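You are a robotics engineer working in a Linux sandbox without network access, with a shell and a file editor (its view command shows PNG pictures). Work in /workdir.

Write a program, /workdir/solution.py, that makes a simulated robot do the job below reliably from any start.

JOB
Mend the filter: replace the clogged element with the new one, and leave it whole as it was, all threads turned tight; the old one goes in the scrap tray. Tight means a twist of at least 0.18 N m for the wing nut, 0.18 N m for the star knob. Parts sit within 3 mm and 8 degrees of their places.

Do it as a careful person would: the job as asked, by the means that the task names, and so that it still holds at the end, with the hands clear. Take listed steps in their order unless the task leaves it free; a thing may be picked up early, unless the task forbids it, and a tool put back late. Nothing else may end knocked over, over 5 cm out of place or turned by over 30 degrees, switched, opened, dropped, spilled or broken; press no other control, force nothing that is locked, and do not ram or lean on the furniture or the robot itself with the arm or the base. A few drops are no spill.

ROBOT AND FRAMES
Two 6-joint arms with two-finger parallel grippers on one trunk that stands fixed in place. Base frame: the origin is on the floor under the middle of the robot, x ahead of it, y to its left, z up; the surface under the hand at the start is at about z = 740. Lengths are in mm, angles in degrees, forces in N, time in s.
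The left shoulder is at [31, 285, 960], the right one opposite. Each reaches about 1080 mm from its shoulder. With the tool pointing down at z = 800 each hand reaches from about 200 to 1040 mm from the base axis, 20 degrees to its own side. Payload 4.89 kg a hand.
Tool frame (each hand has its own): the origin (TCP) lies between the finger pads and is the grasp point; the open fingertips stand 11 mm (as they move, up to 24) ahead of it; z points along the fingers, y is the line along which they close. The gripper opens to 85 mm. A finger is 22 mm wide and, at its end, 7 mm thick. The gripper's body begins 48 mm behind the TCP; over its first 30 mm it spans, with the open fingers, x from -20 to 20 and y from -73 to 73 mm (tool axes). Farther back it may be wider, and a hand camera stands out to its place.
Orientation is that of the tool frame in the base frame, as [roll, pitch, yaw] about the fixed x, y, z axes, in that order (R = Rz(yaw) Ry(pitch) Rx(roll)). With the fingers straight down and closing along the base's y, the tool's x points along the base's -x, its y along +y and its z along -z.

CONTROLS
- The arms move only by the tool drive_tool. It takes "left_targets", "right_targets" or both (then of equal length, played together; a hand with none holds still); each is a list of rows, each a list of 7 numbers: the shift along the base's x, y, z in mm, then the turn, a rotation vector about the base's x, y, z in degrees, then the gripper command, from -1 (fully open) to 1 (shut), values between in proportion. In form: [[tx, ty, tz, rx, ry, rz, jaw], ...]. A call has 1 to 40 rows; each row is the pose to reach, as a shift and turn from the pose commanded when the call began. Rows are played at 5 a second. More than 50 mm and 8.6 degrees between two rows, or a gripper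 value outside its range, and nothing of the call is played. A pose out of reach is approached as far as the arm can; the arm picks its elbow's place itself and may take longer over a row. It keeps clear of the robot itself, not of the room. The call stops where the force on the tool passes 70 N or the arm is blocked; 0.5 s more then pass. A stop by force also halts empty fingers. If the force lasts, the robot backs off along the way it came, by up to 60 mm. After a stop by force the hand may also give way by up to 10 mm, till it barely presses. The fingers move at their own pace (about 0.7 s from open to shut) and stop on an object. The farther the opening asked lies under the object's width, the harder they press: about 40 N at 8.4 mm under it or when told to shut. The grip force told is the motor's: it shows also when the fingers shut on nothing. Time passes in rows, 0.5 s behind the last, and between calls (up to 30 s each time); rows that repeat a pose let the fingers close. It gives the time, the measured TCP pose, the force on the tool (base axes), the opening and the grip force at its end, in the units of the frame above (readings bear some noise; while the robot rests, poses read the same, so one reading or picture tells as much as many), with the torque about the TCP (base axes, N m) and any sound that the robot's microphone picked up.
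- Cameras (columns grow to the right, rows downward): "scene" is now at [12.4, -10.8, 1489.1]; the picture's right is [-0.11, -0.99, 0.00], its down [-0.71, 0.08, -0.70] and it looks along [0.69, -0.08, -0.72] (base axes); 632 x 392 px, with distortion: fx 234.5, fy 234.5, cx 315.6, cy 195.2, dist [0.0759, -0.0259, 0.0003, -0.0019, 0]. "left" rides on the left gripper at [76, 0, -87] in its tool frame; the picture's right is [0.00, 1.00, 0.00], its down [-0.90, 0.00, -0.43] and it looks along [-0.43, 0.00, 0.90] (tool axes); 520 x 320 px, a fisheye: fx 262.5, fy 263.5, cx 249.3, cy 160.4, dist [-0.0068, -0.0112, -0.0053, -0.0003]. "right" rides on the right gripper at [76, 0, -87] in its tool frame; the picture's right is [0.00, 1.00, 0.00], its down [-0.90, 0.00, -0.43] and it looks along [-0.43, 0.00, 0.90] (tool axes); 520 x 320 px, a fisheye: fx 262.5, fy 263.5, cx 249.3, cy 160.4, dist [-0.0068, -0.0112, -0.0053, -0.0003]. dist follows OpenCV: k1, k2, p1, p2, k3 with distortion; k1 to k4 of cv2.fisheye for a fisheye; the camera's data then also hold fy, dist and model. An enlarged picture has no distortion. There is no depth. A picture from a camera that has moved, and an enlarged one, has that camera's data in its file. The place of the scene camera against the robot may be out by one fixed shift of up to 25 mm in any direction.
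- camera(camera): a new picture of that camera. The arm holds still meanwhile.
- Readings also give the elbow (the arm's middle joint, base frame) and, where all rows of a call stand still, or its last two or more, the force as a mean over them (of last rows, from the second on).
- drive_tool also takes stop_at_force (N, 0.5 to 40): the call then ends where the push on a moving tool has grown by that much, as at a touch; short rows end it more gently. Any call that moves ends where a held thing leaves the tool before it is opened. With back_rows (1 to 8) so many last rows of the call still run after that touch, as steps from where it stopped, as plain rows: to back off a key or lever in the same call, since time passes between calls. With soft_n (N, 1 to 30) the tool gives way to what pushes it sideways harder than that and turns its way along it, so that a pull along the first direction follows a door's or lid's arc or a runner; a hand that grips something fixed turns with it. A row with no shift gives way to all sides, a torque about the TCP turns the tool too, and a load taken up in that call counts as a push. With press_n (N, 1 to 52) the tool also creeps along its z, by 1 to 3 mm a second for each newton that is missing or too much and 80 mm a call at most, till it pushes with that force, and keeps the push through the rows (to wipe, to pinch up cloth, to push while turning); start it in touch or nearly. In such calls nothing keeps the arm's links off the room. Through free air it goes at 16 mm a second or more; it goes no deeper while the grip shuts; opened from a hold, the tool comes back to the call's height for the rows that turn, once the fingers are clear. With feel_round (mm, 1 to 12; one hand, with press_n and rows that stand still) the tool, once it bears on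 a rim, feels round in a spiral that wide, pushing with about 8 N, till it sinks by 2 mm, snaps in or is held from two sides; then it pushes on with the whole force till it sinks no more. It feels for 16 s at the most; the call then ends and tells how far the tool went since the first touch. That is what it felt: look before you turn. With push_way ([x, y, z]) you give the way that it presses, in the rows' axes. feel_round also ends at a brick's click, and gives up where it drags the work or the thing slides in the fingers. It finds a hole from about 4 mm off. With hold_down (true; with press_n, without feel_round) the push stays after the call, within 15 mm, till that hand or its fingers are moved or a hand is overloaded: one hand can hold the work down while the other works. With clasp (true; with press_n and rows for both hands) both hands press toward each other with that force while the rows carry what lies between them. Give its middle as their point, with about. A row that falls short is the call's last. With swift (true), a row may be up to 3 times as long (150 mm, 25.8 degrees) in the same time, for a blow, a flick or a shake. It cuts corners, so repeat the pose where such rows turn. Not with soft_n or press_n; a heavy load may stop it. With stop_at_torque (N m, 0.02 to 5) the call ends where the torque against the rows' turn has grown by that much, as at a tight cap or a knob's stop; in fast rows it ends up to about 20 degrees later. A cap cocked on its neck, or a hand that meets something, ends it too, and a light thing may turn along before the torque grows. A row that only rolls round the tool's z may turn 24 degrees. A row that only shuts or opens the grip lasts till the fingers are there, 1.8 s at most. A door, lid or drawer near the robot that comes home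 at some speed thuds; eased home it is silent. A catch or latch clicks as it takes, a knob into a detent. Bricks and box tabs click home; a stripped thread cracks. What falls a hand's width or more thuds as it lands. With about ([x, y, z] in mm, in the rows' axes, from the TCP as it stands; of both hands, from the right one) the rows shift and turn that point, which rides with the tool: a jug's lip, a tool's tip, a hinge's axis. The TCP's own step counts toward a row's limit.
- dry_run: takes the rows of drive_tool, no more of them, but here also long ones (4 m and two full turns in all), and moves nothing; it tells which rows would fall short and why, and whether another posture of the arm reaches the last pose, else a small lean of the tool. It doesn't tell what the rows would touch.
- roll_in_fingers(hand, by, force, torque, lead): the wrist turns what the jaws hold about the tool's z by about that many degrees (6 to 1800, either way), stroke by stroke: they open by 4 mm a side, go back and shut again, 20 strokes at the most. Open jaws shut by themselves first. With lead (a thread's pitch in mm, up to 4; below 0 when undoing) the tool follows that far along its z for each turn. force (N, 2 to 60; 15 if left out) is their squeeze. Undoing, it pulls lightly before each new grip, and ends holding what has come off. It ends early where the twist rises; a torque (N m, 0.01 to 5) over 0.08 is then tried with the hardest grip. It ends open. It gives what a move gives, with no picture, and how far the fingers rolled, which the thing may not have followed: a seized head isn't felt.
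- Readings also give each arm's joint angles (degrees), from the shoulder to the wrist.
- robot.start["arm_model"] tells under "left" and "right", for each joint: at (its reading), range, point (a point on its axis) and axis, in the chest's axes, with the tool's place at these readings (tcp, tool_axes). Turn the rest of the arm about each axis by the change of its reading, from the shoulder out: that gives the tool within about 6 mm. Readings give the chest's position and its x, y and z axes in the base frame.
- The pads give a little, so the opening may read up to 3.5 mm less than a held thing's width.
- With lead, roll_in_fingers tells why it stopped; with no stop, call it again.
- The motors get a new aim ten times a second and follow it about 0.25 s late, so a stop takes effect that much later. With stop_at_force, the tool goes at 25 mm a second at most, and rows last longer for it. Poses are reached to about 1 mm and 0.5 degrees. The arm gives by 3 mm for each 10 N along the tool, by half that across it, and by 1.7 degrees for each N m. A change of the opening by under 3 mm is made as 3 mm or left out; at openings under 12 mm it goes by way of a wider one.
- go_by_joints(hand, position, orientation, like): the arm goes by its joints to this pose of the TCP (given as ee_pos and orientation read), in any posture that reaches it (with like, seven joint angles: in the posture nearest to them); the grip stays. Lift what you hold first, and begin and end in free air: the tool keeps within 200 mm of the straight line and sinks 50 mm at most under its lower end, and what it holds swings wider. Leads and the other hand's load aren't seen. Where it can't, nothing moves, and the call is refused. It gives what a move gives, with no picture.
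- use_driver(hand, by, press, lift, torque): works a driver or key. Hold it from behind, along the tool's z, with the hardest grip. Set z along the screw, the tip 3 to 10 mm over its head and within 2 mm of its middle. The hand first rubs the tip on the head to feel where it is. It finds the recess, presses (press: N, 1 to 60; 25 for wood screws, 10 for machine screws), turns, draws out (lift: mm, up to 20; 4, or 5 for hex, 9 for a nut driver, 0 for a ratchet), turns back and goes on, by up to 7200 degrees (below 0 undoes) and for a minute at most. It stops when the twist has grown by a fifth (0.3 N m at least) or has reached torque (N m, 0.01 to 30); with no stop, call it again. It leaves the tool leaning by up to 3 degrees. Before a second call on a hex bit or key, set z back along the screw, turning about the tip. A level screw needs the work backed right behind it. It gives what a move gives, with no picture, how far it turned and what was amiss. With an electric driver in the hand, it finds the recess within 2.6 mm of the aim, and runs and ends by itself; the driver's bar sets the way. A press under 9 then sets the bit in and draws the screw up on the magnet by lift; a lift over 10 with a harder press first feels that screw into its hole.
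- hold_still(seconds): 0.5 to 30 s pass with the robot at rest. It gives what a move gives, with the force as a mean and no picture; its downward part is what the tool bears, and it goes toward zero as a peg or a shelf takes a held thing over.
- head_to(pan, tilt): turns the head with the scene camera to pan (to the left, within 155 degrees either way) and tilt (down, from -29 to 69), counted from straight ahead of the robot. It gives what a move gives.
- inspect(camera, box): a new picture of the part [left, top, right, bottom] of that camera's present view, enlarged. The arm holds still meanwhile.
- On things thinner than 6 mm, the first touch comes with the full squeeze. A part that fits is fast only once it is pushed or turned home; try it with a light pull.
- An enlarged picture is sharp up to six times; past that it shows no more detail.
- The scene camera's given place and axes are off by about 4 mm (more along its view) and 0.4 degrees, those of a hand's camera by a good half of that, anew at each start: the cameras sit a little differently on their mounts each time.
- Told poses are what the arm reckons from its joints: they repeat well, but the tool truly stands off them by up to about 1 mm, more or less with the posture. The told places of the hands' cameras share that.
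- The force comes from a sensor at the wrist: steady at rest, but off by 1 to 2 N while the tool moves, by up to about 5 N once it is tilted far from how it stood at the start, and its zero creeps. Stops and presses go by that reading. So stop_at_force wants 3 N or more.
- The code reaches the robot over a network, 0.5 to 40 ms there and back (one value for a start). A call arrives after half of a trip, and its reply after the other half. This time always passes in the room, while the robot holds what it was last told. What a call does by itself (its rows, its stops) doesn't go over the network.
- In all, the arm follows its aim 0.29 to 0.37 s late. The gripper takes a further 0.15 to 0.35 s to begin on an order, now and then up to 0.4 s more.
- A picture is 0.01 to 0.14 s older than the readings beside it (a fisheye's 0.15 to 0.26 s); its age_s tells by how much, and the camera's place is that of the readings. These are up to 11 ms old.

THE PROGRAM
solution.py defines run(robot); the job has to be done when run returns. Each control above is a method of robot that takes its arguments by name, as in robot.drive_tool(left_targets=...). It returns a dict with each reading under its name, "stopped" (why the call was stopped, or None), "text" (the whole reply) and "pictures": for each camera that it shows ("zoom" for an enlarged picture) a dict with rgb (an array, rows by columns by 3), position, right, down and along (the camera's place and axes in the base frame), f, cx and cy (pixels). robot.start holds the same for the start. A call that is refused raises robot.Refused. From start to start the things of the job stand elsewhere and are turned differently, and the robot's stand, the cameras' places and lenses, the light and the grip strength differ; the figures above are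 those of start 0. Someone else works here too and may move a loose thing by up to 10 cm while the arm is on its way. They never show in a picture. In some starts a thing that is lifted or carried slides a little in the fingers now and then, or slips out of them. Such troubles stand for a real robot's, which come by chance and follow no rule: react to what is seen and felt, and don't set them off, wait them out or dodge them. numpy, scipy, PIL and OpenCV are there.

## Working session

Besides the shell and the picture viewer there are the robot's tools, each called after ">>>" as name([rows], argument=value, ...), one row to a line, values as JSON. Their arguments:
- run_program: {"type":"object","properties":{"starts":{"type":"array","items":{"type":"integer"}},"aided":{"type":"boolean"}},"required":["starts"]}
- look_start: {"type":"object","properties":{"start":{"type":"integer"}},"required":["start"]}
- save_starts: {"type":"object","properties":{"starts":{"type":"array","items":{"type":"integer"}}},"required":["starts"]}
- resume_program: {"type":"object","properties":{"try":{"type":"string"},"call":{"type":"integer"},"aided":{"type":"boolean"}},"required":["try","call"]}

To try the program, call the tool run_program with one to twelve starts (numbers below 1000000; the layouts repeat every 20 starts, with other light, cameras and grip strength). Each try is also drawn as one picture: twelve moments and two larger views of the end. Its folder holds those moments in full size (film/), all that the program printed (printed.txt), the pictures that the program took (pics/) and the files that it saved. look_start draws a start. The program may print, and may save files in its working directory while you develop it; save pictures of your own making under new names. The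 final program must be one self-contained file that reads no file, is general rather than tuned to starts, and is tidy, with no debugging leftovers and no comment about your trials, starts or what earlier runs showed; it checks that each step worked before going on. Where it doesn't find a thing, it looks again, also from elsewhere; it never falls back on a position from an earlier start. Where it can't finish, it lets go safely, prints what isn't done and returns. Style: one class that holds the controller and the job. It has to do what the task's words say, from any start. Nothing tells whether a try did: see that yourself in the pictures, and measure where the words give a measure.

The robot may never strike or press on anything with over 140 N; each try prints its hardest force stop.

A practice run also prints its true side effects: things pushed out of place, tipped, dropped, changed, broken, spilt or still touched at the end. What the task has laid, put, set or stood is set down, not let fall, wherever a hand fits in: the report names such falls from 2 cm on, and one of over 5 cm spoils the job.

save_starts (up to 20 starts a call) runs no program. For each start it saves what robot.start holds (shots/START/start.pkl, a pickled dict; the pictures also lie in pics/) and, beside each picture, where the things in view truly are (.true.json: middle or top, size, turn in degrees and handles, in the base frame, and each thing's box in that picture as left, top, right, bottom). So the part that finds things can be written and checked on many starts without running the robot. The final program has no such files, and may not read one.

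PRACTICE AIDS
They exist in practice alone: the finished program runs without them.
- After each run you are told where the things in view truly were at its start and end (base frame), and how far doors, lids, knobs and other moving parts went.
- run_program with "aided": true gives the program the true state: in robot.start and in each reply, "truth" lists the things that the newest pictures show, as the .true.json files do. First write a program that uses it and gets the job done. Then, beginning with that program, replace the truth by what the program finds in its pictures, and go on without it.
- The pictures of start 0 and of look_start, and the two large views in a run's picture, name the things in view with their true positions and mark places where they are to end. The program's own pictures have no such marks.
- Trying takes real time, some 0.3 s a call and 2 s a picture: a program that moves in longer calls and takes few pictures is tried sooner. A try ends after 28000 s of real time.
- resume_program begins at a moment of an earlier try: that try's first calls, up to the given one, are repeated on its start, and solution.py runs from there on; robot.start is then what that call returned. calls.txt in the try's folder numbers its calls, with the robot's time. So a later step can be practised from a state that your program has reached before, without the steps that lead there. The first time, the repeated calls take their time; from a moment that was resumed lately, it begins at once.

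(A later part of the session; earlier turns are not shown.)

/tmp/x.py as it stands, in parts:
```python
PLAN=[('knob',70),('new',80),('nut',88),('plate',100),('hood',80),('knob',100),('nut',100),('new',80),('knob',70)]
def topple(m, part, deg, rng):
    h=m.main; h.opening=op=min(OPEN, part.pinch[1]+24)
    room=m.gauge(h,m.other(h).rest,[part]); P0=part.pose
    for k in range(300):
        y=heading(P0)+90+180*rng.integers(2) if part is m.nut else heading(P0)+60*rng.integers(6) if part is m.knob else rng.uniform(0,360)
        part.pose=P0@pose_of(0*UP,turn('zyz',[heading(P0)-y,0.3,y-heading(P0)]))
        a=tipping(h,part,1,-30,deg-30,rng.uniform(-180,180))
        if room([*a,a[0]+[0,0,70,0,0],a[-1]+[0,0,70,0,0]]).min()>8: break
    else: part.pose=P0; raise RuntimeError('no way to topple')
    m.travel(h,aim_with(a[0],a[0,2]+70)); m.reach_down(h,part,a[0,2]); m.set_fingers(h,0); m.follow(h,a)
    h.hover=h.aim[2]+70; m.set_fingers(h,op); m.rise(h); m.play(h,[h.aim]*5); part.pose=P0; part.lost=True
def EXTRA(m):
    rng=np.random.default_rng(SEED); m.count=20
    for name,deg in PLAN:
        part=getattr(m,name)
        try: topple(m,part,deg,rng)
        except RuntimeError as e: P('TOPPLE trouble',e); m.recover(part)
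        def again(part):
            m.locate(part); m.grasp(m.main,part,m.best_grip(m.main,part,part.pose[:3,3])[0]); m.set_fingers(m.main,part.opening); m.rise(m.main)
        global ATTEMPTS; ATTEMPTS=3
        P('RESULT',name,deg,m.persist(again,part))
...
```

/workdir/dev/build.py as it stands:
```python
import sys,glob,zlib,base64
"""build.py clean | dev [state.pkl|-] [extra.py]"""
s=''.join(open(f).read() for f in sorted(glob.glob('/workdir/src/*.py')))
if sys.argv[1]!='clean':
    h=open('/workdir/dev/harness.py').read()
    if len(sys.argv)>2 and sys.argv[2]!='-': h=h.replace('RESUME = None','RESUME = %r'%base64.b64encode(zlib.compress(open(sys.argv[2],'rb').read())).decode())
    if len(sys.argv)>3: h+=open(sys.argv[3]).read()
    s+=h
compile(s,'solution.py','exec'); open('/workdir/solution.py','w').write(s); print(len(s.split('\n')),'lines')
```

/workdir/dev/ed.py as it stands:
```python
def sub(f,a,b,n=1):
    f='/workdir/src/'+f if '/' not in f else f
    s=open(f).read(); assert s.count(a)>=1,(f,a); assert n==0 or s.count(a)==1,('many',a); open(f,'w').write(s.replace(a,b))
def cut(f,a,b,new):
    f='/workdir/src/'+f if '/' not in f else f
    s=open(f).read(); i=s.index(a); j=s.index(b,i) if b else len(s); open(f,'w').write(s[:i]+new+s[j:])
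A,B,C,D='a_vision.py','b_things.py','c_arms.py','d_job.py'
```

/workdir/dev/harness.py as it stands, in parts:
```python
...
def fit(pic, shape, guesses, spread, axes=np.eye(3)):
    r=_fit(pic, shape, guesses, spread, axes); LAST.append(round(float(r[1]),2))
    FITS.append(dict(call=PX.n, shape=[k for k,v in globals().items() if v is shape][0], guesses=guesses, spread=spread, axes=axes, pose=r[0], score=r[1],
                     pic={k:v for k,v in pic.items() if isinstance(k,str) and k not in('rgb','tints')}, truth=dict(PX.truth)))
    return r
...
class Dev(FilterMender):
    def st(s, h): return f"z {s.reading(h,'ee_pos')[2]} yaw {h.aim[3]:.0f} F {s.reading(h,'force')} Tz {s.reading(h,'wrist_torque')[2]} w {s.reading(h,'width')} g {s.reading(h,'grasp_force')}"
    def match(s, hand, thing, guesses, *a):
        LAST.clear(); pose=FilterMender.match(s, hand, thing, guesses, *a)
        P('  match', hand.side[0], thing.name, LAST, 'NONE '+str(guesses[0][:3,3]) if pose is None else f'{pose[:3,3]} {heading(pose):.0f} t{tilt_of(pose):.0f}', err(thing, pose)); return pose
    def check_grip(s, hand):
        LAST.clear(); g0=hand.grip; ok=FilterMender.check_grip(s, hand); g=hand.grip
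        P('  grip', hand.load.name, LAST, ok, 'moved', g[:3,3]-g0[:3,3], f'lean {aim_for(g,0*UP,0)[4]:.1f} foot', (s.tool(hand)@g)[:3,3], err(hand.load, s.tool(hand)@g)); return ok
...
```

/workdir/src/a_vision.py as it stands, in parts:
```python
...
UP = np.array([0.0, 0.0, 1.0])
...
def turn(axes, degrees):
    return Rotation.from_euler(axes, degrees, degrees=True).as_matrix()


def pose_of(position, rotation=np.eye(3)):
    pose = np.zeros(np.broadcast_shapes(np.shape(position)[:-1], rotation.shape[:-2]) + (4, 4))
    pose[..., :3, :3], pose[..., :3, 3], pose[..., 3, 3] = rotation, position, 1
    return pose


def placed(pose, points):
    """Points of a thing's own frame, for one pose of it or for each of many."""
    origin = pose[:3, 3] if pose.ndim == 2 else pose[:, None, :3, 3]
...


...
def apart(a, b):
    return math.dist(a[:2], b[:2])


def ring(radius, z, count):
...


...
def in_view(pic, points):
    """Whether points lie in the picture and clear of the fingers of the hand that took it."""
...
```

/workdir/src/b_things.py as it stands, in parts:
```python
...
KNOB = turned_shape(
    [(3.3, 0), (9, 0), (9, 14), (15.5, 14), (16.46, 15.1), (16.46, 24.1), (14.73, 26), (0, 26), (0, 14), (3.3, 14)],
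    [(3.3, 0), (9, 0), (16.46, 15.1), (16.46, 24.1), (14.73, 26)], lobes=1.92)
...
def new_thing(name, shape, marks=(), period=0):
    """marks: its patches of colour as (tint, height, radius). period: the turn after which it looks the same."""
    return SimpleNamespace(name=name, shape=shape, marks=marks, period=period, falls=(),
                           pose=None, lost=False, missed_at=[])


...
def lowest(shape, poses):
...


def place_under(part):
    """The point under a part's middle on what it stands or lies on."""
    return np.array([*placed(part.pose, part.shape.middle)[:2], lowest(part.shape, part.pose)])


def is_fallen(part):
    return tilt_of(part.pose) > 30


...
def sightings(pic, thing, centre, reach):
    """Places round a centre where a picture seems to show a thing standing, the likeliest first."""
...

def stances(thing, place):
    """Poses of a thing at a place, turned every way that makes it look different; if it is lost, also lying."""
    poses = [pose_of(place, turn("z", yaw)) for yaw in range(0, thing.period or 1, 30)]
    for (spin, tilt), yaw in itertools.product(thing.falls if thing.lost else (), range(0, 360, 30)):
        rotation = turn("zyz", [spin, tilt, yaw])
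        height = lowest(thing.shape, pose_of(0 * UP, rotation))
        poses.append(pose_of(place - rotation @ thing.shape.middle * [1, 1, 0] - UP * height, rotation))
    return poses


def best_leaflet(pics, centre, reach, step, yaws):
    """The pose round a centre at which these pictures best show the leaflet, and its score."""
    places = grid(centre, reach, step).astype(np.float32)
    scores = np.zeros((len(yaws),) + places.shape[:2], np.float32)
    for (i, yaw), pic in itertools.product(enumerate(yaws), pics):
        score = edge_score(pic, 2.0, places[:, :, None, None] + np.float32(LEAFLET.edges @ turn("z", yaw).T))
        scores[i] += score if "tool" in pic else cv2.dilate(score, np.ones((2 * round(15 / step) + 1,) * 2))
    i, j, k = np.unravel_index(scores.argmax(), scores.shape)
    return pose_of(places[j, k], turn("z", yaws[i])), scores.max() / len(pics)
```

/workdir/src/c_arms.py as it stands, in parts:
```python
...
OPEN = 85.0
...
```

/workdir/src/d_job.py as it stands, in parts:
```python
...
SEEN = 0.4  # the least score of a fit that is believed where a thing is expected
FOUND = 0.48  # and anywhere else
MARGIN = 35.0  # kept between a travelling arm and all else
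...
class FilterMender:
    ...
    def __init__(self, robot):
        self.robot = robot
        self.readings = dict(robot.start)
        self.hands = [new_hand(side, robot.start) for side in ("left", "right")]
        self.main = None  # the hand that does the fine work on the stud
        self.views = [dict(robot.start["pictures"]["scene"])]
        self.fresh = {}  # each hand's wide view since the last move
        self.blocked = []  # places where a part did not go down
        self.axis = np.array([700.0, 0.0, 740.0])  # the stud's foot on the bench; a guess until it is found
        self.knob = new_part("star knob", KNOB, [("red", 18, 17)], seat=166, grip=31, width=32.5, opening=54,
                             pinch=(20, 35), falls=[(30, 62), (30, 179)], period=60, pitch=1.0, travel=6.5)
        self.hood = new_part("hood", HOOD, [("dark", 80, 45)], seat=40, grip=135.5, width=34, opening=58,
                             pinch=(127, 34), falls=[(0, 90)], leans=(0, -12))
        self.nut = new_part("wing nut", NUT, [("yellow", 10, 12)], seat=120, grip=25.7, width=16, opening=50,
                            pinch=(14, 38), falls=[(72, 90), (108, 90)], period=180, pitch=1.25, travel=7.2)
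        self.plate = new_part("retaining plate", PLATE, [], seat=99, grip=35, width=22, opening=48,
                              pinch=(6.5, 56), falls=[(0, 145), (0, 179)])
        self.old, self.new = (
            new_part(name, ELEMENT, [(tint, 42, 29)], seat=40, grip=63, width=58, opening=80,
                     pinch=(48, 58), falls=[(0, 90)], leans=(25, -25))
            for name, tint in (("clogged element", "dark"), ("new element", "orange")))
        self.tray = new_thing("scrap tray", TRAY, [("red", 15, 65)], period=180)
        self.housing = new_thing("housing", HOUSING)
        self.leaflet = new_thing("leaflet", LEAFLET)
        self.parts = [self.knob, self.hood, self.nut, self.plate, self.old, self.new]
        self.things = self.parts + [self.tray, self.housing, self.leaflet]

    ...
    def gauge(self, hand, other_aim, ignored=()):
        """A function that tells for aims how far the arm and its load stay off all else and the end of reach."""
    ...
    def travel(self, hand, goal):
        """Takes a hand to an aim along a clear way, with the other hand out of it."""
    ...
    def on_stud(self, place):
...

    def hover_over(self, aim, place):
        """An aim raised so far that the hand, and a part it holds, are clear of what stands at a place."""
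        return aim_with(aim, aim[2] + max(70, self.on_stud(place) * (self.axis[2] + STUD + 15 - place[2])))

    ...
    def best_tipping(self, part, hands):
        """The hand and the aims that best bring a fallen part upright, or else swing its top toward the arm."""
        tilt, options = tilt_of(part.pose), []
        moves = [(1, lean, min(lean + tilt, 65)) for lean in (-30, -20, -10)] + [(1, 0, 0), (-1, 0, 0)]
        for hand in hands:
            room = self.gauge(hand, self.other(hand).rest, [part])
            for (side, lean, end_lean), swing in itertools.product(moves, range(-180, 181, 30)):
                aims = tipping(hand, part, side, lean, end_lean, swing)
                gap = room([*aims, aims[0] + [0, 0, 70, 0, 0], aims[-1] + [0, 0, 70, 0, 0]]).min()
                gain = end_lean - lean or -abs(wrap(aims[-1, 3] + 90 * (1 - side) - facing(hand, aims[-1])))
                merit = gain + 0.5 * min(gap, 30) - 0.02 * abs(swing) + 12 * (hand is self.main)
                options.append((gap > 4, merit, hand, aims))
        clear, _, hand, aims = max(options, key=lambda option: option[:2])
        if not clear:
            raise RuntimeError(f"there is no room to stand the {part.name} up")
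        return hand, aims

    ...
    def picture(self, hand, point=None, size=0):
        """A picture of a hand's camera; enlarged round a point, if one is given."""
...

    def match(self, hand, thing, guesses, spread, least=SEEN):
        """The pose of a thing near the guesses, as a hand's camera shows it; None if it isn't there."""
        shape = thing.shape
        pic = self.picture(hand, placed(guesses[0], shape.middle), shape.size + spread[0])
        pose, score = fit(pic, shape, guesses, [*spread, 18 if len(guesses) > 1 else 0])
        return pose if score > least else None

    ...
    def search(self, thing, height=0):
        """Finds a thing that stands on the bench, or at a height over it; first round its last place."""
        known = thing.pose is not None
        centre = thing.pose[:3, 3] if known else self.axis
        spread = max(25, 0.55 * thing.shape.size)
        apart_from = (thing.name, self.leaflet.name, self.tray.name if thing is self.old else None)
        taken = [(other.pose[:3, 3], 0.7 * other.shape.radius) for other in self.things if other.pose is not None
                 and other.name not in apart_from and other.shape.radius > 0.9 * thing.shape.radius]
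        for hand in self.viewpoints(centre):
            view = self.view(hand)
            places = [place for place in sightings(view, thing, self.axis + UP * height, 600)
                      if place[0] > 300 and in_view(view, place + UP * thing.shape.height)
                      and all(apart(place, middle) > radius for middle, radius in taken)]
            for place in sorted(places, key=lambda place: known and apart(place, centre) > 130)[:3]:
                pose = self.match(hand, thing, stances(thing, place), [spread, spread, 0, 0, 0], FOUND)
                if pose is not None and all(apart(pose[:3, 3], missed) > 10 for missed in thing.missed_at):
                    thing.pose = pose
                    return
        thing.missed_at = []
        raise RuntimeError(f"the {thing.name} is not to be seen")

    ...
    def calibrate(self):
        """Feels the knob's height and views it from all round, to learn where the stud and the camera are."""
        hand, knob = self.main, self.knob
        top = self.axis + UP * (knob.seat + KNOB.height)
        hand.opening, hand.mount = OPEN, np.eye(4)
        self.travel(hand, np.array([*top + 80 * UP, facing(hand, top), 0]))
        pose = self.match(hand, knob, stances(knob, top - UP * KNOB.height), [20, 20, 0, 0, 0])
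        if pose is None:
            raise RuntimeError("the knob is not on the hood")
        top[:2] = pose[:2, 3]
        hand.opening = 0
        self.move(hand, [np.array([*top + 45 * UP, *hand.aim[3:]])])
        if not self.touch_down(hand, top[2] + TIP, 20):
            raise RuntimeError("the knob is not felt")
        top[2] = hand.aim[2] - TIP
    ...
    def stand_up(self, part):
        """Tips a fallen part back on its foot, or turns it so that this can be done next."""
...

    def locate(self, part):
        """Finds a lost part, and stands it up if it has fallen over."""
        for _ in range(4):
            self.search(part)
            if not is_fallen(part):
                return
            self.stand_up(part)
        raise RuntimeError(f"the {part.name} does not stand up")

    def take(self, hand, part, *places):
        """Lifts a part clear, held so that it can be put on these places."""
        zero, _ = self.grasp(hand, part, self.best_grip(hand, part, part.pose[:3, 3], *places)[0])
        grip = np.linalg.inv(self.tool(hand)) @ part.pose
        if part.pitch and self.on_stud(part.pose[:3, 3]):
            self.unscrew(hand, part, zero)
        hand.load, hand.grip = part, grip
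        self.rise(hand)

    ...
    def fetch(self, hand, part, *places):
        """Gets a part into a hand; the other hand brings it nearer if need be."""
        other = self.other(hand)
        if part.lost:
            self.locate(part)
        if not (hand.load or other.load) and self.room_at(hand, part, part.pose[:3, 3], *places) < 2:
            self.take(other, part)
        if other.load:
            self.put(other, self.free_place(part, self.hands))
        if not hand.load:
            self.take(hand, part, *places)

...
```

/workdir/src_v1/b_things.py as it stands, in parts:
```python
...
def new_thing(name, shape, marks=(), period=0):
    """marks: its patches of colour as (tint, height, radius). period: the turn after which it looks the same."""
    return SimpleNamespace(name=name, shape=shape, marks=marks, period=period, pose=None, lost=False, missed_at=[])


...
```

```bash
cd /workdir && cut -c1-170 runs/023_start1/printed.txt | head -150
```

```text
[170 424] STEP again star knob
[172 424]   match r star knob [0.59] [474.29  35.54 747.95] 102 t62 err [0.87 1.01 0.05] tilt 62 dyaw 7
[172 424]   tipping right tilt 62 [475.48  59.17 767.73 -92.88 -30.  ] [480.21  43.55 773.18 -32.88  32.  ]
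[175 438]   match r star knob [0.64] [473.9   36.38 747.95] 101 t62 err [0.76 1.83 0.05] tilt 62 dyaw 6
[175 438]   tipping right tilt 62 [475.67  59.97 767.73 -94.31 -30.  ] [480.01  44.24 773.18 -34.31  32.  ]
[178 450]   pinch z 767.8 yaw -94 F [-1.7  1.   0.6] Tz 0.11 w 36.8 g 36.1
[184 460]   match r star knob [0.75] [476.93  47.53 740.  ] 54 t0 err [1.93 0.53 0.  ] tilt 0 dyaw 0
[186 468]   match r star knob [0.66] [476.69  47.41 740.  ] -6 t0 err [1.69 0.41 0.  ] tilt 0 dyaw 0
[189 478]   match r star knob [0.72] [476.4   47.51 740.  ] 54 t0 err [1.4  0.51 0.  ] tilt 0 dyaw 0
[190 480]   grasp r star knob [476.69  47.41 771.    -5.53   0.  ] z 770.9 yaw -6 F [0.  0.3 0.7] Tz 0.01 w 32.8 g 35.9
[192 484] RESULT knob 70 True
[199 504] STEP again new element
[201 504]   match r new element [0.59] [ 636.47 -203.11  768.85] -97 t90 err [ 1.62  1.13 -0.15] tilt 90
[201 504]   tipping right tilt 90 [ 629.98 -256.71  779.24   83.1   -30.  ] [ 640.93 -241.11  797.    -36.9    60.  ]
[204 514]   match r new element [0.63] [ 636.04 -203.11  768.85] -97 t90 err [ 1.29  1.11 -0.15] tilt 90
[204 514]   tipping right tilt 90 [ 629.72 -256.74  779.24   83.27  -30.  ] [ 640.62 -241.11  797.    -36.73   60.  ]
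[207 524]   pinch z 779.3 yaw 83 F [ 0.4 -0.1  0.8] Tz 0.09 w 57.5 g 35.9
[214 536]   match r new element [0.69] [ 634.54 -234.33  740.  ] -30 t0 err [1.54 0.67 0.  ] tilt 0
[216 542]   match r new element [0.69] [ 634.42 -234.48  740.  ] -38 t0 err [1.42 0.52 0.  ] tilt 0
[219 549]   match r new element [0.67] [ 634.47 -234.14  740.  ] -0 t0 err [1.47 0.86 0.  ] tilt 0
[220 552]   grasp r new element [ 637.49 -242.23  803.    -68.43   25.  ] z 803.1 yaw -68 F [0.4 0.3 0.5] Tz 0.08 w 58.0 g 35.8
[222 555] RESULT new 80 True
[231 582] STEP again wing nut
[233 582]   match r wing nut [0.35] NONE [ 493.57 -235.09  740.  ] 
[234 582]   match r wing nut [0.34] NONE [401.57  28.91 740.  ] 
[235 582]   match r wing nut [0.37] NONE [309.57 -23.09 740.  ] 
[237 582]   match l wing nut [0.4] NONE [ 421.57 -131.09  740.  ] 
[238 582]   match l wing nut [0.44] NONE [ 485.57 -227.09  740.  ] 
[239 582]   match l wing nut [0.42] NONE [ 617.57 -255.09  740.  ] 
[243 619]   match r wing nut [0.32] NONE [ 493.57 -231.09  740.  ] 
[244 619]   match r wing nut [0.43] NONE [ 937.57 -355.09  740.  ] 
[245 619]   match r wing nut [0.47] NONE [ 909.57 -135.09  740.  ] 
[248 636]   match r wing nut [0.48] NONE [ 909.57 -347.09  740.  ] 
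[249 636]   match r wing nut [0.44] NONE [ 881.57 -135.09  740.  ] 
[250 636]   match r wing nut [0.49] [1140.85 -230.6   747.95] 91 t90 err [650.04  -0.59   0.95] tilt 124 dyaw -83
trouble: there is no room to stand the wing nut up
[251 636]   match r wing nut [0.5] [1140.87 -230.59  747.95] 91 t90 err [650.07  -0.59   0.95] tilt 124 dyaw -83
trouble: there is no room to stand the wing nut up
[252 636]   match r wing nut [0.47] NONE [1149.57 -243.09  740.  ] 
[253 636]   match r wing nut [0.47] NONE [ 909.57 -347.09  740.  ] 
[254 636]   match r wing nut [0.42] NONE [ 881.57 -135.09  740.  ] 
[256 636]   match l wing nut [0.38] NONE [ 421.57 -131.09  740.  ] 
[257 636]   match l wing nut [0.53] [ 336.01 -129.07  747.95] 170 t90 err [-145.15  109.18    0.95] tilt 124 dyaw -4
trouble: there is no room to stand the wing nut up
[257 636] RESULT nut 88 False
[257 636] TOPPLE trouble no way to topple
[257 636] STEP again retaining plate
[258 636]   match r retaining plate [0.73] [721.44  94.08 740.  ] 26 t0 err [1.44 1.08 0.5 ] tilt 0
[260 696]   match r retaining plate [0.68] [721.28  93.85 740.  ] -37 t0 err [1.28 0.85 0.5 ] tilt 0
[263 708]   match r retaining plate [0.04] NONE [721.28  93.85 740.  ] 
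trouble: the retaining plate is not where it was
[266 710]   match r retaining plate [0.73] [718.68 168.19 740.  ] -21 t0 err [1.68 1.19 0.5 ] tilt 0
[268 720]   match r retaining plate [0.68] [718.8  168.36 740.  ] -14 t0 err [1.8  1.36 0.5 ] tilt 0
[271 729]   match r retaining plate [0.72] [718.45 168.56 740.  ] -0 t0 err [1.45 1.56 0.5 ] tilt 0
[272 731]   grasp r retaining plate [718.8  168.36 775.   -88.78   0.  ] z 775.4 yaw -89 F [ 0.  -0.2  0.6] Tz 0.0 w 22.1 g 35.8
[274 735] RESULT plate 100 True
[282 756] STEP again hood
[284 756]   match r hood [0.66] [ 418.14 -139.91  785.  ] 109 t90 err [1.39 0.57 0.  ] tilt 90
[284 756]   tipping right tilt 90 [374.33 -14.33 795.39 -70.77 -30.  ] [400.81 -90.24 876.   -70.77  60.  ]
[287 767]   match r hood [0.61] [ 418.07 -139.66  785.  ] 109 t90 err [1.31 0.82 0.  ] tilt 90
[287 767]   tipping right tilt 90 [374.23 -14.1  795.39 -70.75 -30.  ] [400.73 -89.99 876.   -70.75  60.  ]
[290 776]   pinch z 795.0 yaw -71 F [-0.9  0.7  0.4] Tz 0.05 w 34.4 g 35.9
[296 785]   match r hood [0.76] [398.87 -79.62 740.  ] -6 t0 err [1.87 1.38 0.  ] tilt 0
[298 792]   match r hood [0.71] [398.33 -79.63 740.  ] -21 t0 err [1.33 1.37 0.  ] tilt 0
[301 799]   match r hood [0.67] [397.92 -79.75 740.  ] -0 t0 err [0.92 1.25 0.  ] tilt 0
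[302 801]   grasp r hood [398.33 -79.63 875.5  -20.58   0.  ] z 875.8 yaw -21 F [-0.1 -0.4  0.2] Tz 0.01 w 34.4 g 35.9
[304 805] RESULT hood 80 True
[304 805] TOPPLE trouble no way to topple
[304 805] STEP again star knob
[306 805]   match r star knob [0.63] [476.79  48.33 740.  ] 57 t0 err [1.79 0.33 0.  ] tilt 0 dyaw 0
[308 813]   match r star knob [0.67] [476.82  48.22 740.  ] -3 t0 err [1.82 0.22 0.  ] tilt 0 dyaw 0
[311 821]   match r star knob [0.71] [476.57  48.45 740.  ] 57 t0 err [1.57 0.45 0.  ] tilt 0 dyaw -0
[312 824]   grasp r star knob [476.82  48.22 771.    -2.95   0.  ] z 771.2 yaw -3 F [ 0.2 -0.1  0.7] Tz 0.03 w 32.8 g 35.5
[314 827] RESULT knob 100 True
[314 827] TOPPLE trouble no way to topple
[314 827] STEP again wing nut
[316 827]   match r wing nut [0.31] NONE [ 429.57 -103.09  740.  ] 
[317 827]   match r wing nut [0.35] NONE [ 493.57 -227.09  740.  ] 
[319 827]   match l wing nut [0.39] NONE [ 429.57 -127.09  740.  ] 
[320 827]   match l wing nut [0.3] NONE [ 357.57 -127.09  740.  ] 
[321 827]   match l wing nut [0.5] [1118.73  283.97  747.95] 76 t90 err [625.32 514.27   0.95] tilt 124 dyaw 82
trouble: there is no room to stand the wing nut up
[322 827]   match r wing nut [0.33] NONE [ 429.57 -103.09  740.  ] 
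[323 827]   match r wing nut [0.35] NONE [ 493.57 -227.09  740.  ] 
[324 827]   match l wing nut [0.44] NONE [1085.57  260.91  740.  ] 
[325 827]   match l wing nut [0.4] NONE [1085.57  408.91  740.  ] 
[326 827]   match l wing nut [0.36] NONE [ 429.57 -127.09  740.  ] 
[331 889]   match l wing nut [0.34] NONE [1221.57  248.91  740.  ] 
[332 889]   match l wing nut [0.4] NONE [1181.57  304.91  740.  ] 
[333 889]   match l wing nut [0.3] NONE [1181.57  176.91  740.  ] 
trouble: the wing nut is not to be seen
[334 889]   match l wing nut [0.35] NONE [1221.57  248.91  740.  ] 
[335 889]   match l wing nut [0.41] NONE [1181.57  304.91  740.  ] 
[336 889]   match l wing nut [0.33] NONE [1181.57  176.91  740.  ] 
[338 889]   match r wing nut [0.46] NONE [ 921.57 -335.09  740.  ] 
[339 889]   match r wing nut [0.46] NONE [ 493.57 -239.09  740.  ] 
[340 889]   match r wing nut [0.34] NONE [437.57 -55.09 740.  ] 
[343 938]   match l wing nut [0.37] NONE [1181.57  176.91  740.  ] 
[344 938]   match l wing nut [0.41] NONE [1181.57  304.91  740.  ] 
[345 938]   match l wing nut [0.35] NONE [1221.57  248.91  740.  ] 
trouble: the wing nut is not to be seen
[345 938] RESULT nut 100 False
[354 979] STEP again new element
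[356 979]   match r new element [0.59] [ 615.81 -211.57  768.85] -43 t90 err [ 2.14  1.53 -0.15] tilt 90
[356 979]   tipping right tilt 90 [ 655.19 -248.52  779.24  136.82  -30.  ] [ 629.02 -231.1   797.    166.82   60.  ]
[359 989]   match r new element [0.66] [ 615.9  -211.78  768.85] -43 t90 err [ 2.31  1.4  -0.15] tilt 90
[359 989]   tipping right tilt 90 [ 655.4  -248.6   779.24  137.    -30.  ] [ 629.18 -231.26  797.    167.     60.  ]
[362 1000]   pinch z 779.2 yaw 137 F [-0.9  0.3  0.2] Tz 0.02 w 57.5 g 36.0
[368 1009]   match r new element [0.71] [ 641.56 -233.21  740.  ] 6 t0 err [1.56 0.79 0.  ] tilt 0
[371 1020]   match r new element [0.68] [ 641.94 -232.65  740.  ] -15 t0 err [1.94 1.35 0.  ] tilt 0
[374 1028]   match r new element [0.65] [ 641.27 -232.94  740.  ] -0 t0 err [1.27 1.06 0.  ] tilt 0
[375 1031]   grasp r new element [ 644.14 -240.69  803.    -74.7    25.  ] z 803.4 yaw -75 F [0.2 0.2 3.1] Tz 0.06 w 58.0 g 35.0
[377 1034] RESULT new 80 True
[384 1054] STEP again star knob
[386 1054]   match r star knob [0.28] NONE [477.57  48.91 740.  ] 
[388 1054]   match l star knob [0.57] [458.23  57.61 747.95] -12 t62 err [-4.6   2.3  -0.95] tilt 57 dyaw 14
[388 1054]   tipping right tilt 62 [475.73  48.48 769.15 152.44 -10.  ] [463.33  60.28 770.39 122.44  52.  ]
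[391 1070]   match r star knob [0.32] NONE [468.4  52.3 740. ] 
trouble: the star knob is not where it was
[393 1070]   match r star knob [0.37] NONE [477.57  48.91 740.  ] 
[395 1070]   match l star knob [0.54] [457.76  58.94 747.95] -17 t62 err [-5.57  2.76 -0.95] tilt 57 dyaw 9
[396 1070]   match l star knob [0.63] [ 897.61 -541.92  747.95] -124 t62 err [ 415.97 -599.48   -0.95] tilt 57 dyaw 22
trouble: there is no room to stand the star knob up
[397 1070]   match r star knob [0.37] NONE [477.57  48.91 740.  ] 
[398 1070]   match l star knob [0.66] [ 895.02 -538.79  747.95] -124 t62 err [ 413.35 -596.31   -0.95] tilt 57 dyaw 22
trouble: there is no room to stand the star knob up
[398 1070] RESULT knob 70 False
[398 1070] END
```

```bash
cd /workdir && cat > /tmp/e.py <<'EOF'
import sys; sys.path.insert(0,'/workdir/dev')
from ed import *
cut(B,'def place_under(','def is_fallen','')
cut(B,'def stances(','def best_leaflet','''def standing_poses(thing, place):
    """Upright poses of a thing on a place, turned every way that makes it look different."""
    return [pose_of(place, turn("z", yaw)) for yaw in range(0, thing.period or 1, 30)]


def lying_poses(part, place):
    """The poses in which a part may lie with its middle over a place."""
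    shape = part.shape
    rotations = [turn("zyz", [*fall, yaw]) for fall in part.falls for yaw in range(0, 360, 30)]
    return [pose_of(place - rotation @ shape.middle * [1, 1, 0] - UP * lowest(shape, pose_of(0 * UP, rotation)),
                    rotation) for rotation in rotations]


''')
sub(B,'''    return SimpleNamespace(name=name, shape=shape, marks=marks, period=period, falls=(),
                           pose=None, lost=False, missed_at=[])''','''    return SimpleNamespace(name=name, shape=shape, marks=marks, period=period, pose=None, lost=False, missed_at=[])''')
sub(D,'falls=[(30, 62), (30, 179)], period=60, pitch=1.0, travel=6.5)','''falls=[(0, 58), (30, 62), (30, 179)],
                             period=60, pitch=1.0, travel=6.5)''')
sub(D,'pinch=(14, 38), falls=[(72, 90), (108, 90)], period=180, pitch=1.25, travel=7.2)','''pinch=(14, 38), falls=[(90, 124), (72, 90), (108, 90)],
                            period=180, pitch=1.25, travel=7.2)''')
sub(D,'min(lean + tilt, 65)) for lean in (-30, -20, -10)]','min(lean + tilt, 62)) for lean in (-40, -28, -15)]')
sub(D,'''    def hover_over(self''','''    def place_of(self, thing):
        """A thing's foot; or the bench under its middle, if it has fallen over."""
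        if is_fallen(thing):
            return np.array([*placed(thing.pose, thing.shape.middle)[:2], self.axis[2]])
        return thing.pose[:3, 3]

    def hover_over(self''')
cut(D,'    def match(self','    def check_grip(','''    def match(self, hand, thing, place, spread, least=SEEN):
        """The pose of a thing near a place, as a hand's camera shows it; None if it isn't there."""
        shape = thing.shape
        pic = self.picture(hand, place + shape.middle, shape.size + spread[0])
        fits = [fit(pic, shape, standing_poses(thing, place), [*spread, 18 if thing.period else 0])]
        if thing.lost and not self.on_stud(place):
            fits.append(fit(pic, shape, lying_poses(thing, place), [*spread[:2], 0, 9, 9, 18]))
        pose, score = max(fits, key=lambda entry: entry[1])
        return pose if score > least else None

    def hand_over(self, place, heights):
        """Takes a free hand over a place, at the first of these heights with room; gives it, or None."""
        for height, hand in itertools.product(heights, sorted(self.hands, key=lambda h: apart(h.shoulder, place))):
            aim = np.array([*place[:2], self.axis[2] + height, 0, 0])
            if not hand.load and aim[0] > 330 and self.gauge(hand, self.other(hand).rest)([aim])[0] > MARGIN:
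                hand.opening = OPEN
                self.travel(hand, aim)
                return hand
        return None

    def viewpoints(self, centre):
        """Yields the hands where they are, then one that has gone to each of many places round a centre."""
        yield from sorted(self.hands, key=lambda hand: math.dist(hand.aim[:3], centre))
        for by in [(0, 0, 0), *ring(170, 0, 4), *ring(340, 0, 6)]:
            hand = self.hand_over(centre + by, [420] if self.leaflet.pose is None else [280, 380])
            if hand:
                yield hand

    def is_plausible(self, thing, place, view):
        """Whether a sighting is within reach, new, and neither on nor behind a thing at least as big."""
        others = [other for other in self.things if other.pose is not None and other.name != thing.name
                  and other.shape.radius > 0.9 * thing.shape.radius and not (thing is self.old and other is self.tray)]
        sight = np.linspace(place + thing.shape.middle, view["position"], 150)
        for other in others:
            if other is not self.leaflet and apart(place, self.place_of(other)) < 0.7 * other.shape.radius:
                return False
            if other is not self.housing and cKDTree(sight).query(placed(other.pose, other.shape.cloud))[0].min() < 9:
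                return False
        return (place[0] > 300 and min(apart(place, hand.shoulder) for hand in self.hands) < 1040
                and in_view(view, place + UP * thing.shape.height))

    def search(self, thing, height=0):
        """Finds a thing that is on the bench, or at a height over it; first round its last place."""
        known = thing.pose is not None
        centre = self.place_of(thing) if known else self.axis
        last_pose, spread = thing.pose, max(25, 0.55 * thing.shape.size)
        for hand in self.viewpoints(centre):
            view = self.view(hand)
            places = sorted(sightings(view, thing, self.axis + UP * height, 600),
                            key=lambda place: known and apart(place, centre) > 130)
            for place in itertools.islice((place for place in places if self.is_plausible(thing, place, view)), 3):
                pose = self.match(hand, thing, place, [spread, spread, 0, 0, 0], FOUND)
                if pose is not None and all(apart(pose[:3, 3], missed) > 10 for missed in thing.missed_at):
                    thing.pose = pose
                    return
        thing.missed_at = []
        raise RuntimeError(f"the {thing.name} is not to be seen")

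    def examine(self, hand, part):
        """Measures a part anew from close over its place."""
        place = self.place_of(part)
        pose = self.match(hand, part, place, [4, 4, 9, 0, 0] if self.on_stud(place) else [14, 14, 0, 0, 0])
        if pose is None and self.on_stud(place):
            pose = self.match(hand, part, place, [14, 14, 14, 8, 8], FOUND)
        if pose is None:
            part.lost = True
            raise RuntimeError(f"the {part.name} is not where it was")
        part.pose, part.missed_at = pose, []

    def locate(self, part):
        """Finds a lost part. A sighting that a close look doesn't bear out is passed over next time."""
        last_pose = part.pose
        self.search(part)
        part.missed_at.append(part.pose[:3, 3])
        try:
            hand = self.hand_over(self.place_of(part), part.shape.height + np.array([90, 160, 230, 300]))
            if hand is None:
                raise RuntimeError(f"the {part.name} seems to be out of reach")
            self.examine(hand, part)
        except RuntimeError:
            part.pose = last_pose
            raise

''')
sub(D,"last_pose, spread = thing.pose, max(25, 0.55 * thing.shape.size)","spread = max(25, 0.55 * thing.shape.size)")
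sub(D,'stances(knob, top - UP * KNOB.height)','top - UP * KNOB.height',0)
cut(D,'''    def locate(self, part):
        """Finds a lost part, and''','    def take(self','''    def restore(self, part):
        """Finds a lost part, and stands it up if it has fallen over."""
        for _ in range(4):
            self.locate(part)
            if not is_fallen(part):
                return
            self.stand_up(part)
        raise RuntimeError(f"the {part.name} does not stand up")

''')
sub(D,'''        if part.lost:
            self.locate(part)
''','''        if part.lost:
            self.restore(part)
''')
sub(D,'''        if part.lost:
            self.search(part)
        return apart(self.tray.pose[:3, 3], place_under(part)) < 55''','''        if part.lost:
            self.locate(part)
        return apart(self.tray.pose[:3, 3], self.place_of(part)) < 55''')
H='/workdir/dev/harness.py'
sub(H,"def match(s, hand, thing, guesses, *a):","def match(s, hand, thing, place, *a):")
sub(H,"FilterMender.match(s, hand, thing, guesses, *a)","FilterMender.match(s, hand, thing, place, *a)")
sub(H,"str(guesses[0][:3,3])","str(place)")
X='/workdir/dev/x_topple.py'
sub(X,'m.locate(part)','m.restore(part)')
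sub(X,'-30,deg-30,','-40,deg-40,')
sub(X,'range(300)','range(100)')
sub(X,">8: break",">4: break")
sub(X,'ATTEMPTS=3','ATTEMPTS=4')
sub(X,"PLAN=[('knob',70),('new',80),('nut',88),('plate',100),('hood',80),('knob',100),('nut',100),('new',80),('knob',70)]","PLAN=[('nut',88),('plate',102),('knob',102),('nut',100),('knob',70),('plate',102),('nut',80),('knob',50)]")
EOF
python3 /tmp/e.py; (cat dev/x_topple.py; echo SEED=1) > /tmp/x.py; python3 dev/build.py dev runs/019_start1/state_160.pkl /tmp/x.py
```

```text
1325 lines
```

>>> resume_program(try="019_start1", call=160, aided=true)

```text
start 1: the program ran to its end; ended at 1403 s after 302 calls; force stops 0; side effects: none; picture: runs/024_start1/film.png
truly, at the start (base frame, mm): new element middle [634.0, -236.0, 772.0], turned -144.0 degrees; filter hood middle [620.0, -80.0, 843.0], turned -90.0 degrees; star knob middle [620.0, -80.0, 919.0], turned -90.0 degrees; scrap top [700.0, 280.0, 744.0], turned -90.0 degrees
truly, at the end (base frame, mm): new element middle [634.0, -236.0, 772.0], turned -144.0 degrees; retaining plate middle [733.0, 108.0, 750.0], turned -119.0 degrees; filter hood middle [391.0, -80.0, 803.0], turned -90.0 degrees; wing nut middle [527.0, -208.0, 750.0], turned -98.0 degrees; star knob middle [457.0, 120.0, 754.0], turned -10.0 degrees; clogged element middle [699.0, 278.0, 776.0], turned 165.0 degrees; scrap top [700.0, 280.0, 744.0], turned -90.0 degrees; scrap tray middle [700.0, 280.0, 755.0], turned -90.0 degrees
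1 -207.12  740.  ] 82 t0 err [1.91 0.88 0.  ] tilt 0 dyaw 0
[433 1325]    NOTE ['hardest press of base, trunk or arm so far: 70 N']
[434 1325]   match r wing nut [0.67, 0.32] [ 527.   -207.21  740.  ] 82 t0 err [2.   0.79 0.  ] tilt 0 dyaw 0
[435 1331]    NOTE ['hardest press of base, trunk or arm so far: 70 N']
[436 1334]    NOTE ['hardest press of base, trunk or arm so far: 70 N']
[437 1334]   match r wing nut [0.66] [ 526.87 -207.55  740.  ] 82 t0 err [1.87 0.45 0.  ] tilt 0 dyaw 0
[438 1338]    NOTE ['hardest press of base, trunk or arm so far: 70 N']
[438 1338]   grasp r wing nut [ 527.   -207.21  765.7    82.36    0.  ] z 765.7 yaw 82 F [-0.5 -0.2  0.1] Tz 0.0 w 16.0 g 35.6
[439 1339]    NOTE ['hardest press of base, trunk or arm so far: 70 N']
[440 1341]    NOTE ['hardest press of base, trunk or arm so far: 70 N']
[440 1341] RESULT nut 80 True
[440 1341] TOPPLE trouble no way to topple
[440 1341] STEP again star knob
[443 1341]   match l star knob [0.44, 0.62] [459.57 112.52 747.98] 134 t62 err [-2.88  2.64  0.05] tilt 62 dyaw 24
[444 1352]    NOTE ['hardest press of base, trunk or arm so far: 70 N']
[445 1356]    NOTE ['hardest press of base, trunk or arm so far: 70 N']
[446 1356]   match l star knob [0.17, 0.34] NONE [454.12 122.64 740.  ] 
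trouble: the star knob is not where it was
[448 1356]   match l star knob [0.22, 0.4] NONE [453.57 120.91 740.  ] 
[450 1356]   match r star knob [0.31, 0.49] [624.05 231.59 748.54] -2 t65 err [178.77 110.4    0.05] tilt 62 dyaw 8
[451 1376]    NOTE ['hardest press of base, trunk or arm so far: 70 N']
[452 1376]   match l star knob [0.13, 0.44] [620.95 249.16 748.99] 5 t65 err [175.71 129.48   0.52] tilt 62 dyaw 15
trouble: there is no room to stand the star knob up
[455 1376]   match r star knob [0.31, 0.51] [624.45 231.44 748.48] 2 t65 err [179.1  110.     0.05] tilt 62 dyaw 12
[456 1389]    NOTE ['hardest press of base, trunk or arm so far: 70 N']
[457 1389]   match l star knob [0.13, 0.43] [621.05 245.43 748.75] 1 t64 err [175.7  125.05   0.52] tilt 62 dyaw 11
trouble: there is no room to stand the star knob up
[460 1389]   match r star knob [0.32, 0.52] [623.92 231.12 749.11] -2 t65 err [178.68 109.93   0.52] tilt 62 dyaw 8
[461 1403]    NOTE ['hardest press of base, trunk or arm so far: 70 N']
[462 1403]   match l star knob [0.13, 0.44] [621.63 241.43 748.58] 3 t63 err [176.19 121.38   0.52] tilt 62 dyaw 13
trouble: there is no room to stand the star knob up
[462 1403] RESULT knob 50 False
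[462 1403] END
```

```bash
cd /workdir && cut -c1-150 runs/024_start1/printed.txt | head -110
```

```text
[171 427] STEP again wing nut
[173 427]   match r wing nut [0.27, 0.64] [ 488.01 -224.68  748.02] 124 t90 err [ 2.28  0.82 -0.05] tilt 90 dyaw -88
[175 438]   match r wing nut [0.17, 0.63] [ 487.79 -224.68  747.9 ] 121 t90 err [ 2.09  0.83 -0.05] tilt 90 dyaw 89
[175 438]   tipping right tilt 90 [ 503.44 -249.73  766.47  121.99  -40.  ] [ 492.45 -214.74  772.63   91.99   49.75]
[177 451]   match r wing nut [0.28, 0.69] [ 488.39 -225.37  747.92] 121 t90 err [ 2.67  0.14 -0.05] tilt 90 dyaw 89
[177 451]   tipping right tilt 90 [ 503.99 -250.47  766.5   121.87  -40.  ] [ 493.06 -215.37  772.64   91.87   49.87]
[180 467]   pinch z 766.5 yaw 122 F [-0.5  0.2  0.3] Tz 0.04 w 9.2 g 35.8
trouble: the fingers missed the wing nut
[184 471]   match r wing nut [0.21, 0.69] [ 481.84 -223.9   747.92] 96 t90 err [ 2.99  0.17 -0.05] tilt 90 dyaw 89
[186 484]   match r wing nut [0.18, 0.64] [ 480.98 -222.87  747.99] 98 t90 err [ 2.24  1.21 -0.05] tilt 90 dyaw -89
[186 484]   tipping right tilt 90 [ 484.7  -252.18  766.45   97.23  -40.  ] [ 465.1  -225.59  772.46  157.23   50.26]
[188 497]   match r wing nut [0.24, 0.66] [ 481.23 -223.83  747.95] 97 t90 err [ 2.4   0.23 -0.05] tilt 90 dyaw 90
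[188 497]   tipping right tilt 90 [ 484.68 -253.22  766.52   96.69  -40.  ] [ 465.34 -226.42  772.65  156.69   50.  ]
[191 512]   pinch z 766.8 yaw 97 F [0.8 0.2 0.5] Tz 0.15 w 9.2 g 35.9
trouble: the fingers missed the wing nut
[195 516]   match r wing nut [0.22, 0.68] [ 475.58 -218.82  747.94] 72 t90 err [ 2.46 -0.33 -0.05] tilt 90 dyaw 90
[197 528]   match r wing nut [0.19, 0.6] [ 474.77 -217.64  747.97] 73 t90 err [ 1.69  0.84 -0.05] tilt 90 dyaw -89
[197 528]   tipping right tilt 90 [ 467.26 -240.81  767.42   72.06  -28.  ] [ 484.73 -241.61  767.44  -47.94   62.  ]
[199 540]   match r wing nut [0.27, 0.67] [ 474.85 -218.05  747.91] 71 t90 err [ 1.77  0.43 -0.05] tilt 90 dyaw 89
[199 540]   tipping right tilt 90 [ 467.36 -241.19  767.38   72.06  -28.  ] [ 484.75 -241.95  767.42  -47.94   61.77]
[202 557]   pinch z 767.8 yaw 72 F [1.4 0.  0.8] Tz 0.12 w 0.0 g 28.9
trouble: the fingers missed the wing nut
[206 560]   match r wing nut [0.2, 0.68] [ 484.55 -216.22  747.89] 159 t90 err [ 1.25  0.44 -0.1 ] tilt 90 dyaw -89
[208 571]   match r wing nut [0.2, 0.65] [ 484.27 -215.57  747.91] 158 t90 err [ 0.97  1.09 -0.1 ] tilt 90 dyaw -90
[208 571]   tipping right tilt 90 [ 461.64 -206.67  767.31  -21.47  -28.  ] [ 487.06 -227.09  767.28  -51.47   62.  ]
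[210 581]   match r wing nut [0.27, 0.69] [ 484.32 -215.14  747.88] 159 t90 err [ 1.03  1.54 -0.1 ] tilt 90 dyaw -89
[210 581]   tipping right tilt 90 [ 461.73 -206.2   767.29  -21.59  -28.  ] [ 487.05 -226.62  767.28  -51.59   61.88]
[213 596]   pinch z 767.6 yaw -22 F [0.9 0.1 0.8] Tz -0.04 w 10.5 g 36.3
trouble: the fingers missed the wing nut
[213 596] RESULT nut 88 False
[222 623] STEP again retaining plate
[224 623]   match r retaining plate [0.68, 0.41] [706.76 116.82 740.  ] -0 t0 err [1.76 0.82 0.5 ] tilt 0
[228 642]   match l retaining plate [0.57, 0.41] [703.06 115.7  740.  ] -0 t0 err [-1.94 -0.3   0.5 ] tilt 0
[232 658]   match r retaining plate [0.71, 0.35] [706.76 117.48 740.  ] -0 t0 err [1.76 1.48 0.5 ] tilt 0
[235 667]   match r retaining plate [0.68] [706.7  117.37 740.  ] -0 t0 err [1.7  1.37 0.5 ] tilt 0
[236 669]   grasp r retaining plate [706.76 117.48 775.   -45.     0.  ] z 775.4 yaw -45 F [ 0.  -0.1  0.3] Tz 0.02 w 21.6 g 35.6
[238 672] RESULT plate 102 True
[240 680]    NOTE ['the right forearm leant on something, up to 72 N', 'hardest press of base, trunk or arm so far: 70 N']
[240 680]    STOP stopped in row 14 (right hand): the arm was blocked (forearm on something outside); the commanded pose is now the measured one
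[240 680] TOPPLE trouble stopped in row 14 (right hand): the arm was blocked (forearm on something outside); the commanded pose is now the measured on
[241 681]    NOTE ['hardest press of base, trunk or arm so far: 70 N']
[241 681] STEP again star knob
[243 681]   match r star knob [0.23, 0.72] [471.66 131.88 748.11] -131 t63 err [ 0.93 -0.38  0.05] tilt 62 dyaw 23
[244 691]    NOTE ['hardest press of base, trunk or arm so far: 70 N']
[245 694]    NOTE ['hardest press of base, trunk or arm so far: 70 N']
[246 698]    NOTE ['hardest press of base, trunk or arm so far: 70 N']
[247 698]   match l star knob [0.23, 0.42] [467.5  130.36 747.68] -131 t61 err [-3.03 -1.77  0.05] tilt 62 dyaw 23
[247 698]   tipping right tilt 61 [450.22 119.26 769.07  32.73 -15.  ] [465.19 128.87 771.22  32.73  45.67]
[248 711]    NOTE ['hardest press of base, trunk or arm so far: 70 N']
[249 714]    NOTE ['hardest press of base, trunk or arm so far: 70 N']
[250 717]    NOTE ['hardest press of base, trunk or arm so far: 70 N']
[251 717]   match r star knob [0.22, 0.64] [471.31 132.38 747.9 ] -130 t62 err [0.76 0.06 0.05] tilt 62 dyaw 24
[251 717]   tipping right tilt 62 [454.03 120.94 768.95  33.51 -15.  ] [470.49 126.59 771.19   3.51  46.79]
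[252 726]    NOTE ['hardest press of base, trunk or arm so far: 70 N']
[253 730]    NOTE ['hardest press of base, trunk or arm so far: 70 N']
[254 732]    NOTE ['hardest press of base, trunk or arm so far: 70 N']
[254 732]   pinch z 769.6 yaw 34 F [ 1.2 -0.5  3.3] Tz 0.04 w 36.3 g 36.0
[255 736]    NOTE ['hardest press of base, trunk or arm so far: 70 N']
[256 737]    NOTE ['hardest press of base, trunk or arm so far: 70 N']
[257 738]    NOTE ['hardest press of base, trunk or arm so far: 70 N']
[258 741]    NOTE ['hardest press of base, trunk or arm so far: 70 N']
[260 741]   match r star knob [0.76, 0.34] [461.83 127.08 740.  ] 35 t0 err [1.83 1.08 0.  ] tilt 0 dyaw 0
[261 752]    NOTE ['hardest press of base, trunk or arm so far: 70 N']
[262 757]    NOTE ['hardest press of base, trunk or arm so far: 70 N']
[263 757]   match l star knob [0.54, 0.35] [458.6 125.5 740. ] 35 t0 err [-1.4 -0.5  0. ] tilt 0 dyaw -0
[264 768]    NOTE ['hardest press of base, trunk or arm so far: 70 N']
[265 772]    NOTE ['hardest press of base, trunk or arm so far: 70 N']
[266 775]    NOTE ['hardest press of base, trunk or arm so far: 70 N']
[267 775]   match r star knob [0.66, 0.27] [461.94 126.83 740.  ] -25 t0 err [1.94 0.83 0.  ] tilt 0 dyaw 0
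[268 783]    NOTE ['hardest press of base, trunk or arm so far: 70 N']
[269 786]    NOTE ['hardest press of base, trunk or arm so far: 70 N']
[270 786]   match r star knob [0.66] [461.46 126.82 740.  ] 35 t0 err [1.46 0.82 0.  ] tilt 0 dyaw 0
[271 788]    NOTE ['hardest press of base, trunk or arm so far: 70 N']
[271 788]   grasp r star knob [461.94 126.83 771.   -24.87   0.  ] z 771.3 yaw -25 F [-0.1  0.   1.1] Tz 0.01 w 32.8 g 35.7
[272 790]    NOTE ['hardest press of base, trunk or arm so far: 70 N']
[273 792]    NOTE ['hardest press of base, trunk or arm so far: 70 N']
[273 792] RESULT knob 102 True
[274 796]    NOTE ['hardest press of base, trunk or arm so far: 70 N']
[275 800]    NOTE ['hardest press of base, trunk or arm so far: 70 N']
[276 801]    NOTE ['hardest press of base, trunk or arm so far: 70 N']
[277 805]    NOTE ['hardest press of base, trunk or arm so far: 70 N']
[277 805]    STOP stopped in row 14 (right hand): the held thing left the tool; the commanded pose is now the measured one
[277 805] TOPPLE trouble stopped in row 14 (right hand): the held thing left the tool; the commanded pose is now the measured one
[278 806]    NOTE ['hardest press of base, trunk or arm so far: 70 N']
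[279 808]    NOTE ['hardest press of base, trunk or arm so far: 70 N']
[279 808] STEP again wing nut
[281 808]   match r wing nut [0.2, 0.68] [ 504.72 -213.46  747.94] -143 t90 err [ 0.86  0.36 -0.1 ] tilt 90 dyaw 89
[282 818]    NOTE ['hardest press of base, trunk or arm so far: 70 N']
[283 818]   match r wing nut [0.21, 0.7] [ 504.74 -213.43  747.95] -143 t90 err [ 0.89  0.38 -0.1 ] tilt 90 dyaw 89
[283 818]   tipping right tilt 90 [ 485.63 -228.48  767.31   38.24  -28.  ] [ 499.67 -238.82  767.31  -81.76   62.  ]
[284 829]    NOTE ['hardest press of base, trunk or arm so far: 70 N']
[285 829]   match r wing nut [0.26, 0.68] [ 504.89 -213.65  747.89] -141 t90 err [ 1.03  0.16 -0.1 ] tilt 90 dyaw -89
[285 829]   tipping right tilt 90 [ 485.8  -228.69  767.29   38.24  -28.  ] [ 499.81 -239.    767.27  -81.76   61.91]
[286 838]    NOTE ['hardest press of base, trunk or arm so far: 70 N']
[287 842]    NOTE ['hardest press of base, trunk or arm so far: 70 N']
[288 844]    NOTE ['hardest press of base, trunk or arm so far: 70 N']
[288 844]   pinch z 767.2 yaw 38 F [ 2.2 -0.1  0.6] Tz 0.12 w 11.1 g 36.2
trouble: the fingers missed the wing nut
[289 846]    NOTE ['hardest press of base, trunk or arm so far: 70 N']
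[290 848]    NOTE ['hardest press of base, trunk or arm so far: 70 N']
[292 848]   match r wing nut [0.21, 0.68] [ 510.19 -210.7   747.86] -96 t90 err [ 1.98  0.37 -0.1 ] tilt 90 dyaw -89
[293 858]    NOTE ['hardest press of base, trunk or arm so far: 70 N']
[294 858]   match r wing nut [0.2, 0.64] [ 510.16 -210.47  747.89] -97 t90 err [ 1.96  0.6  -0.1 ] tilt 90 dyaw -90
[294 858]   tipping right tilt 90 [ 506.61 -239.77  766.4    83.09  -40.  ] [ 490.63 -218.18  772.48  173.09   49.92]
[295 870]    NOTE ['hardest press of base, trunk or arm so far: 70 N']
[296 870]   match r wing nut [0.24, 0.68] [ 510.33 -211.29  747.87] -96 t90 err [ 2.13 -0.22 -0.1 ] tilt 90 dyaw -89
[296 870]   tipping right tilt 90 [ 506.78 -240.56  766.37   83.09  -40.  ] [ 506.91 -239.48  772.47  -96.91   49.79]
[297 879]    NOTE ['hardest press of base, trunk or arm so far: 70 N']
[298 882]    NOTE ['hardest press of base, trunk or arm so far: 70 N']
[299 884]    NOTE ['hardest press of base, trunk or arm so far: 70 N']
```

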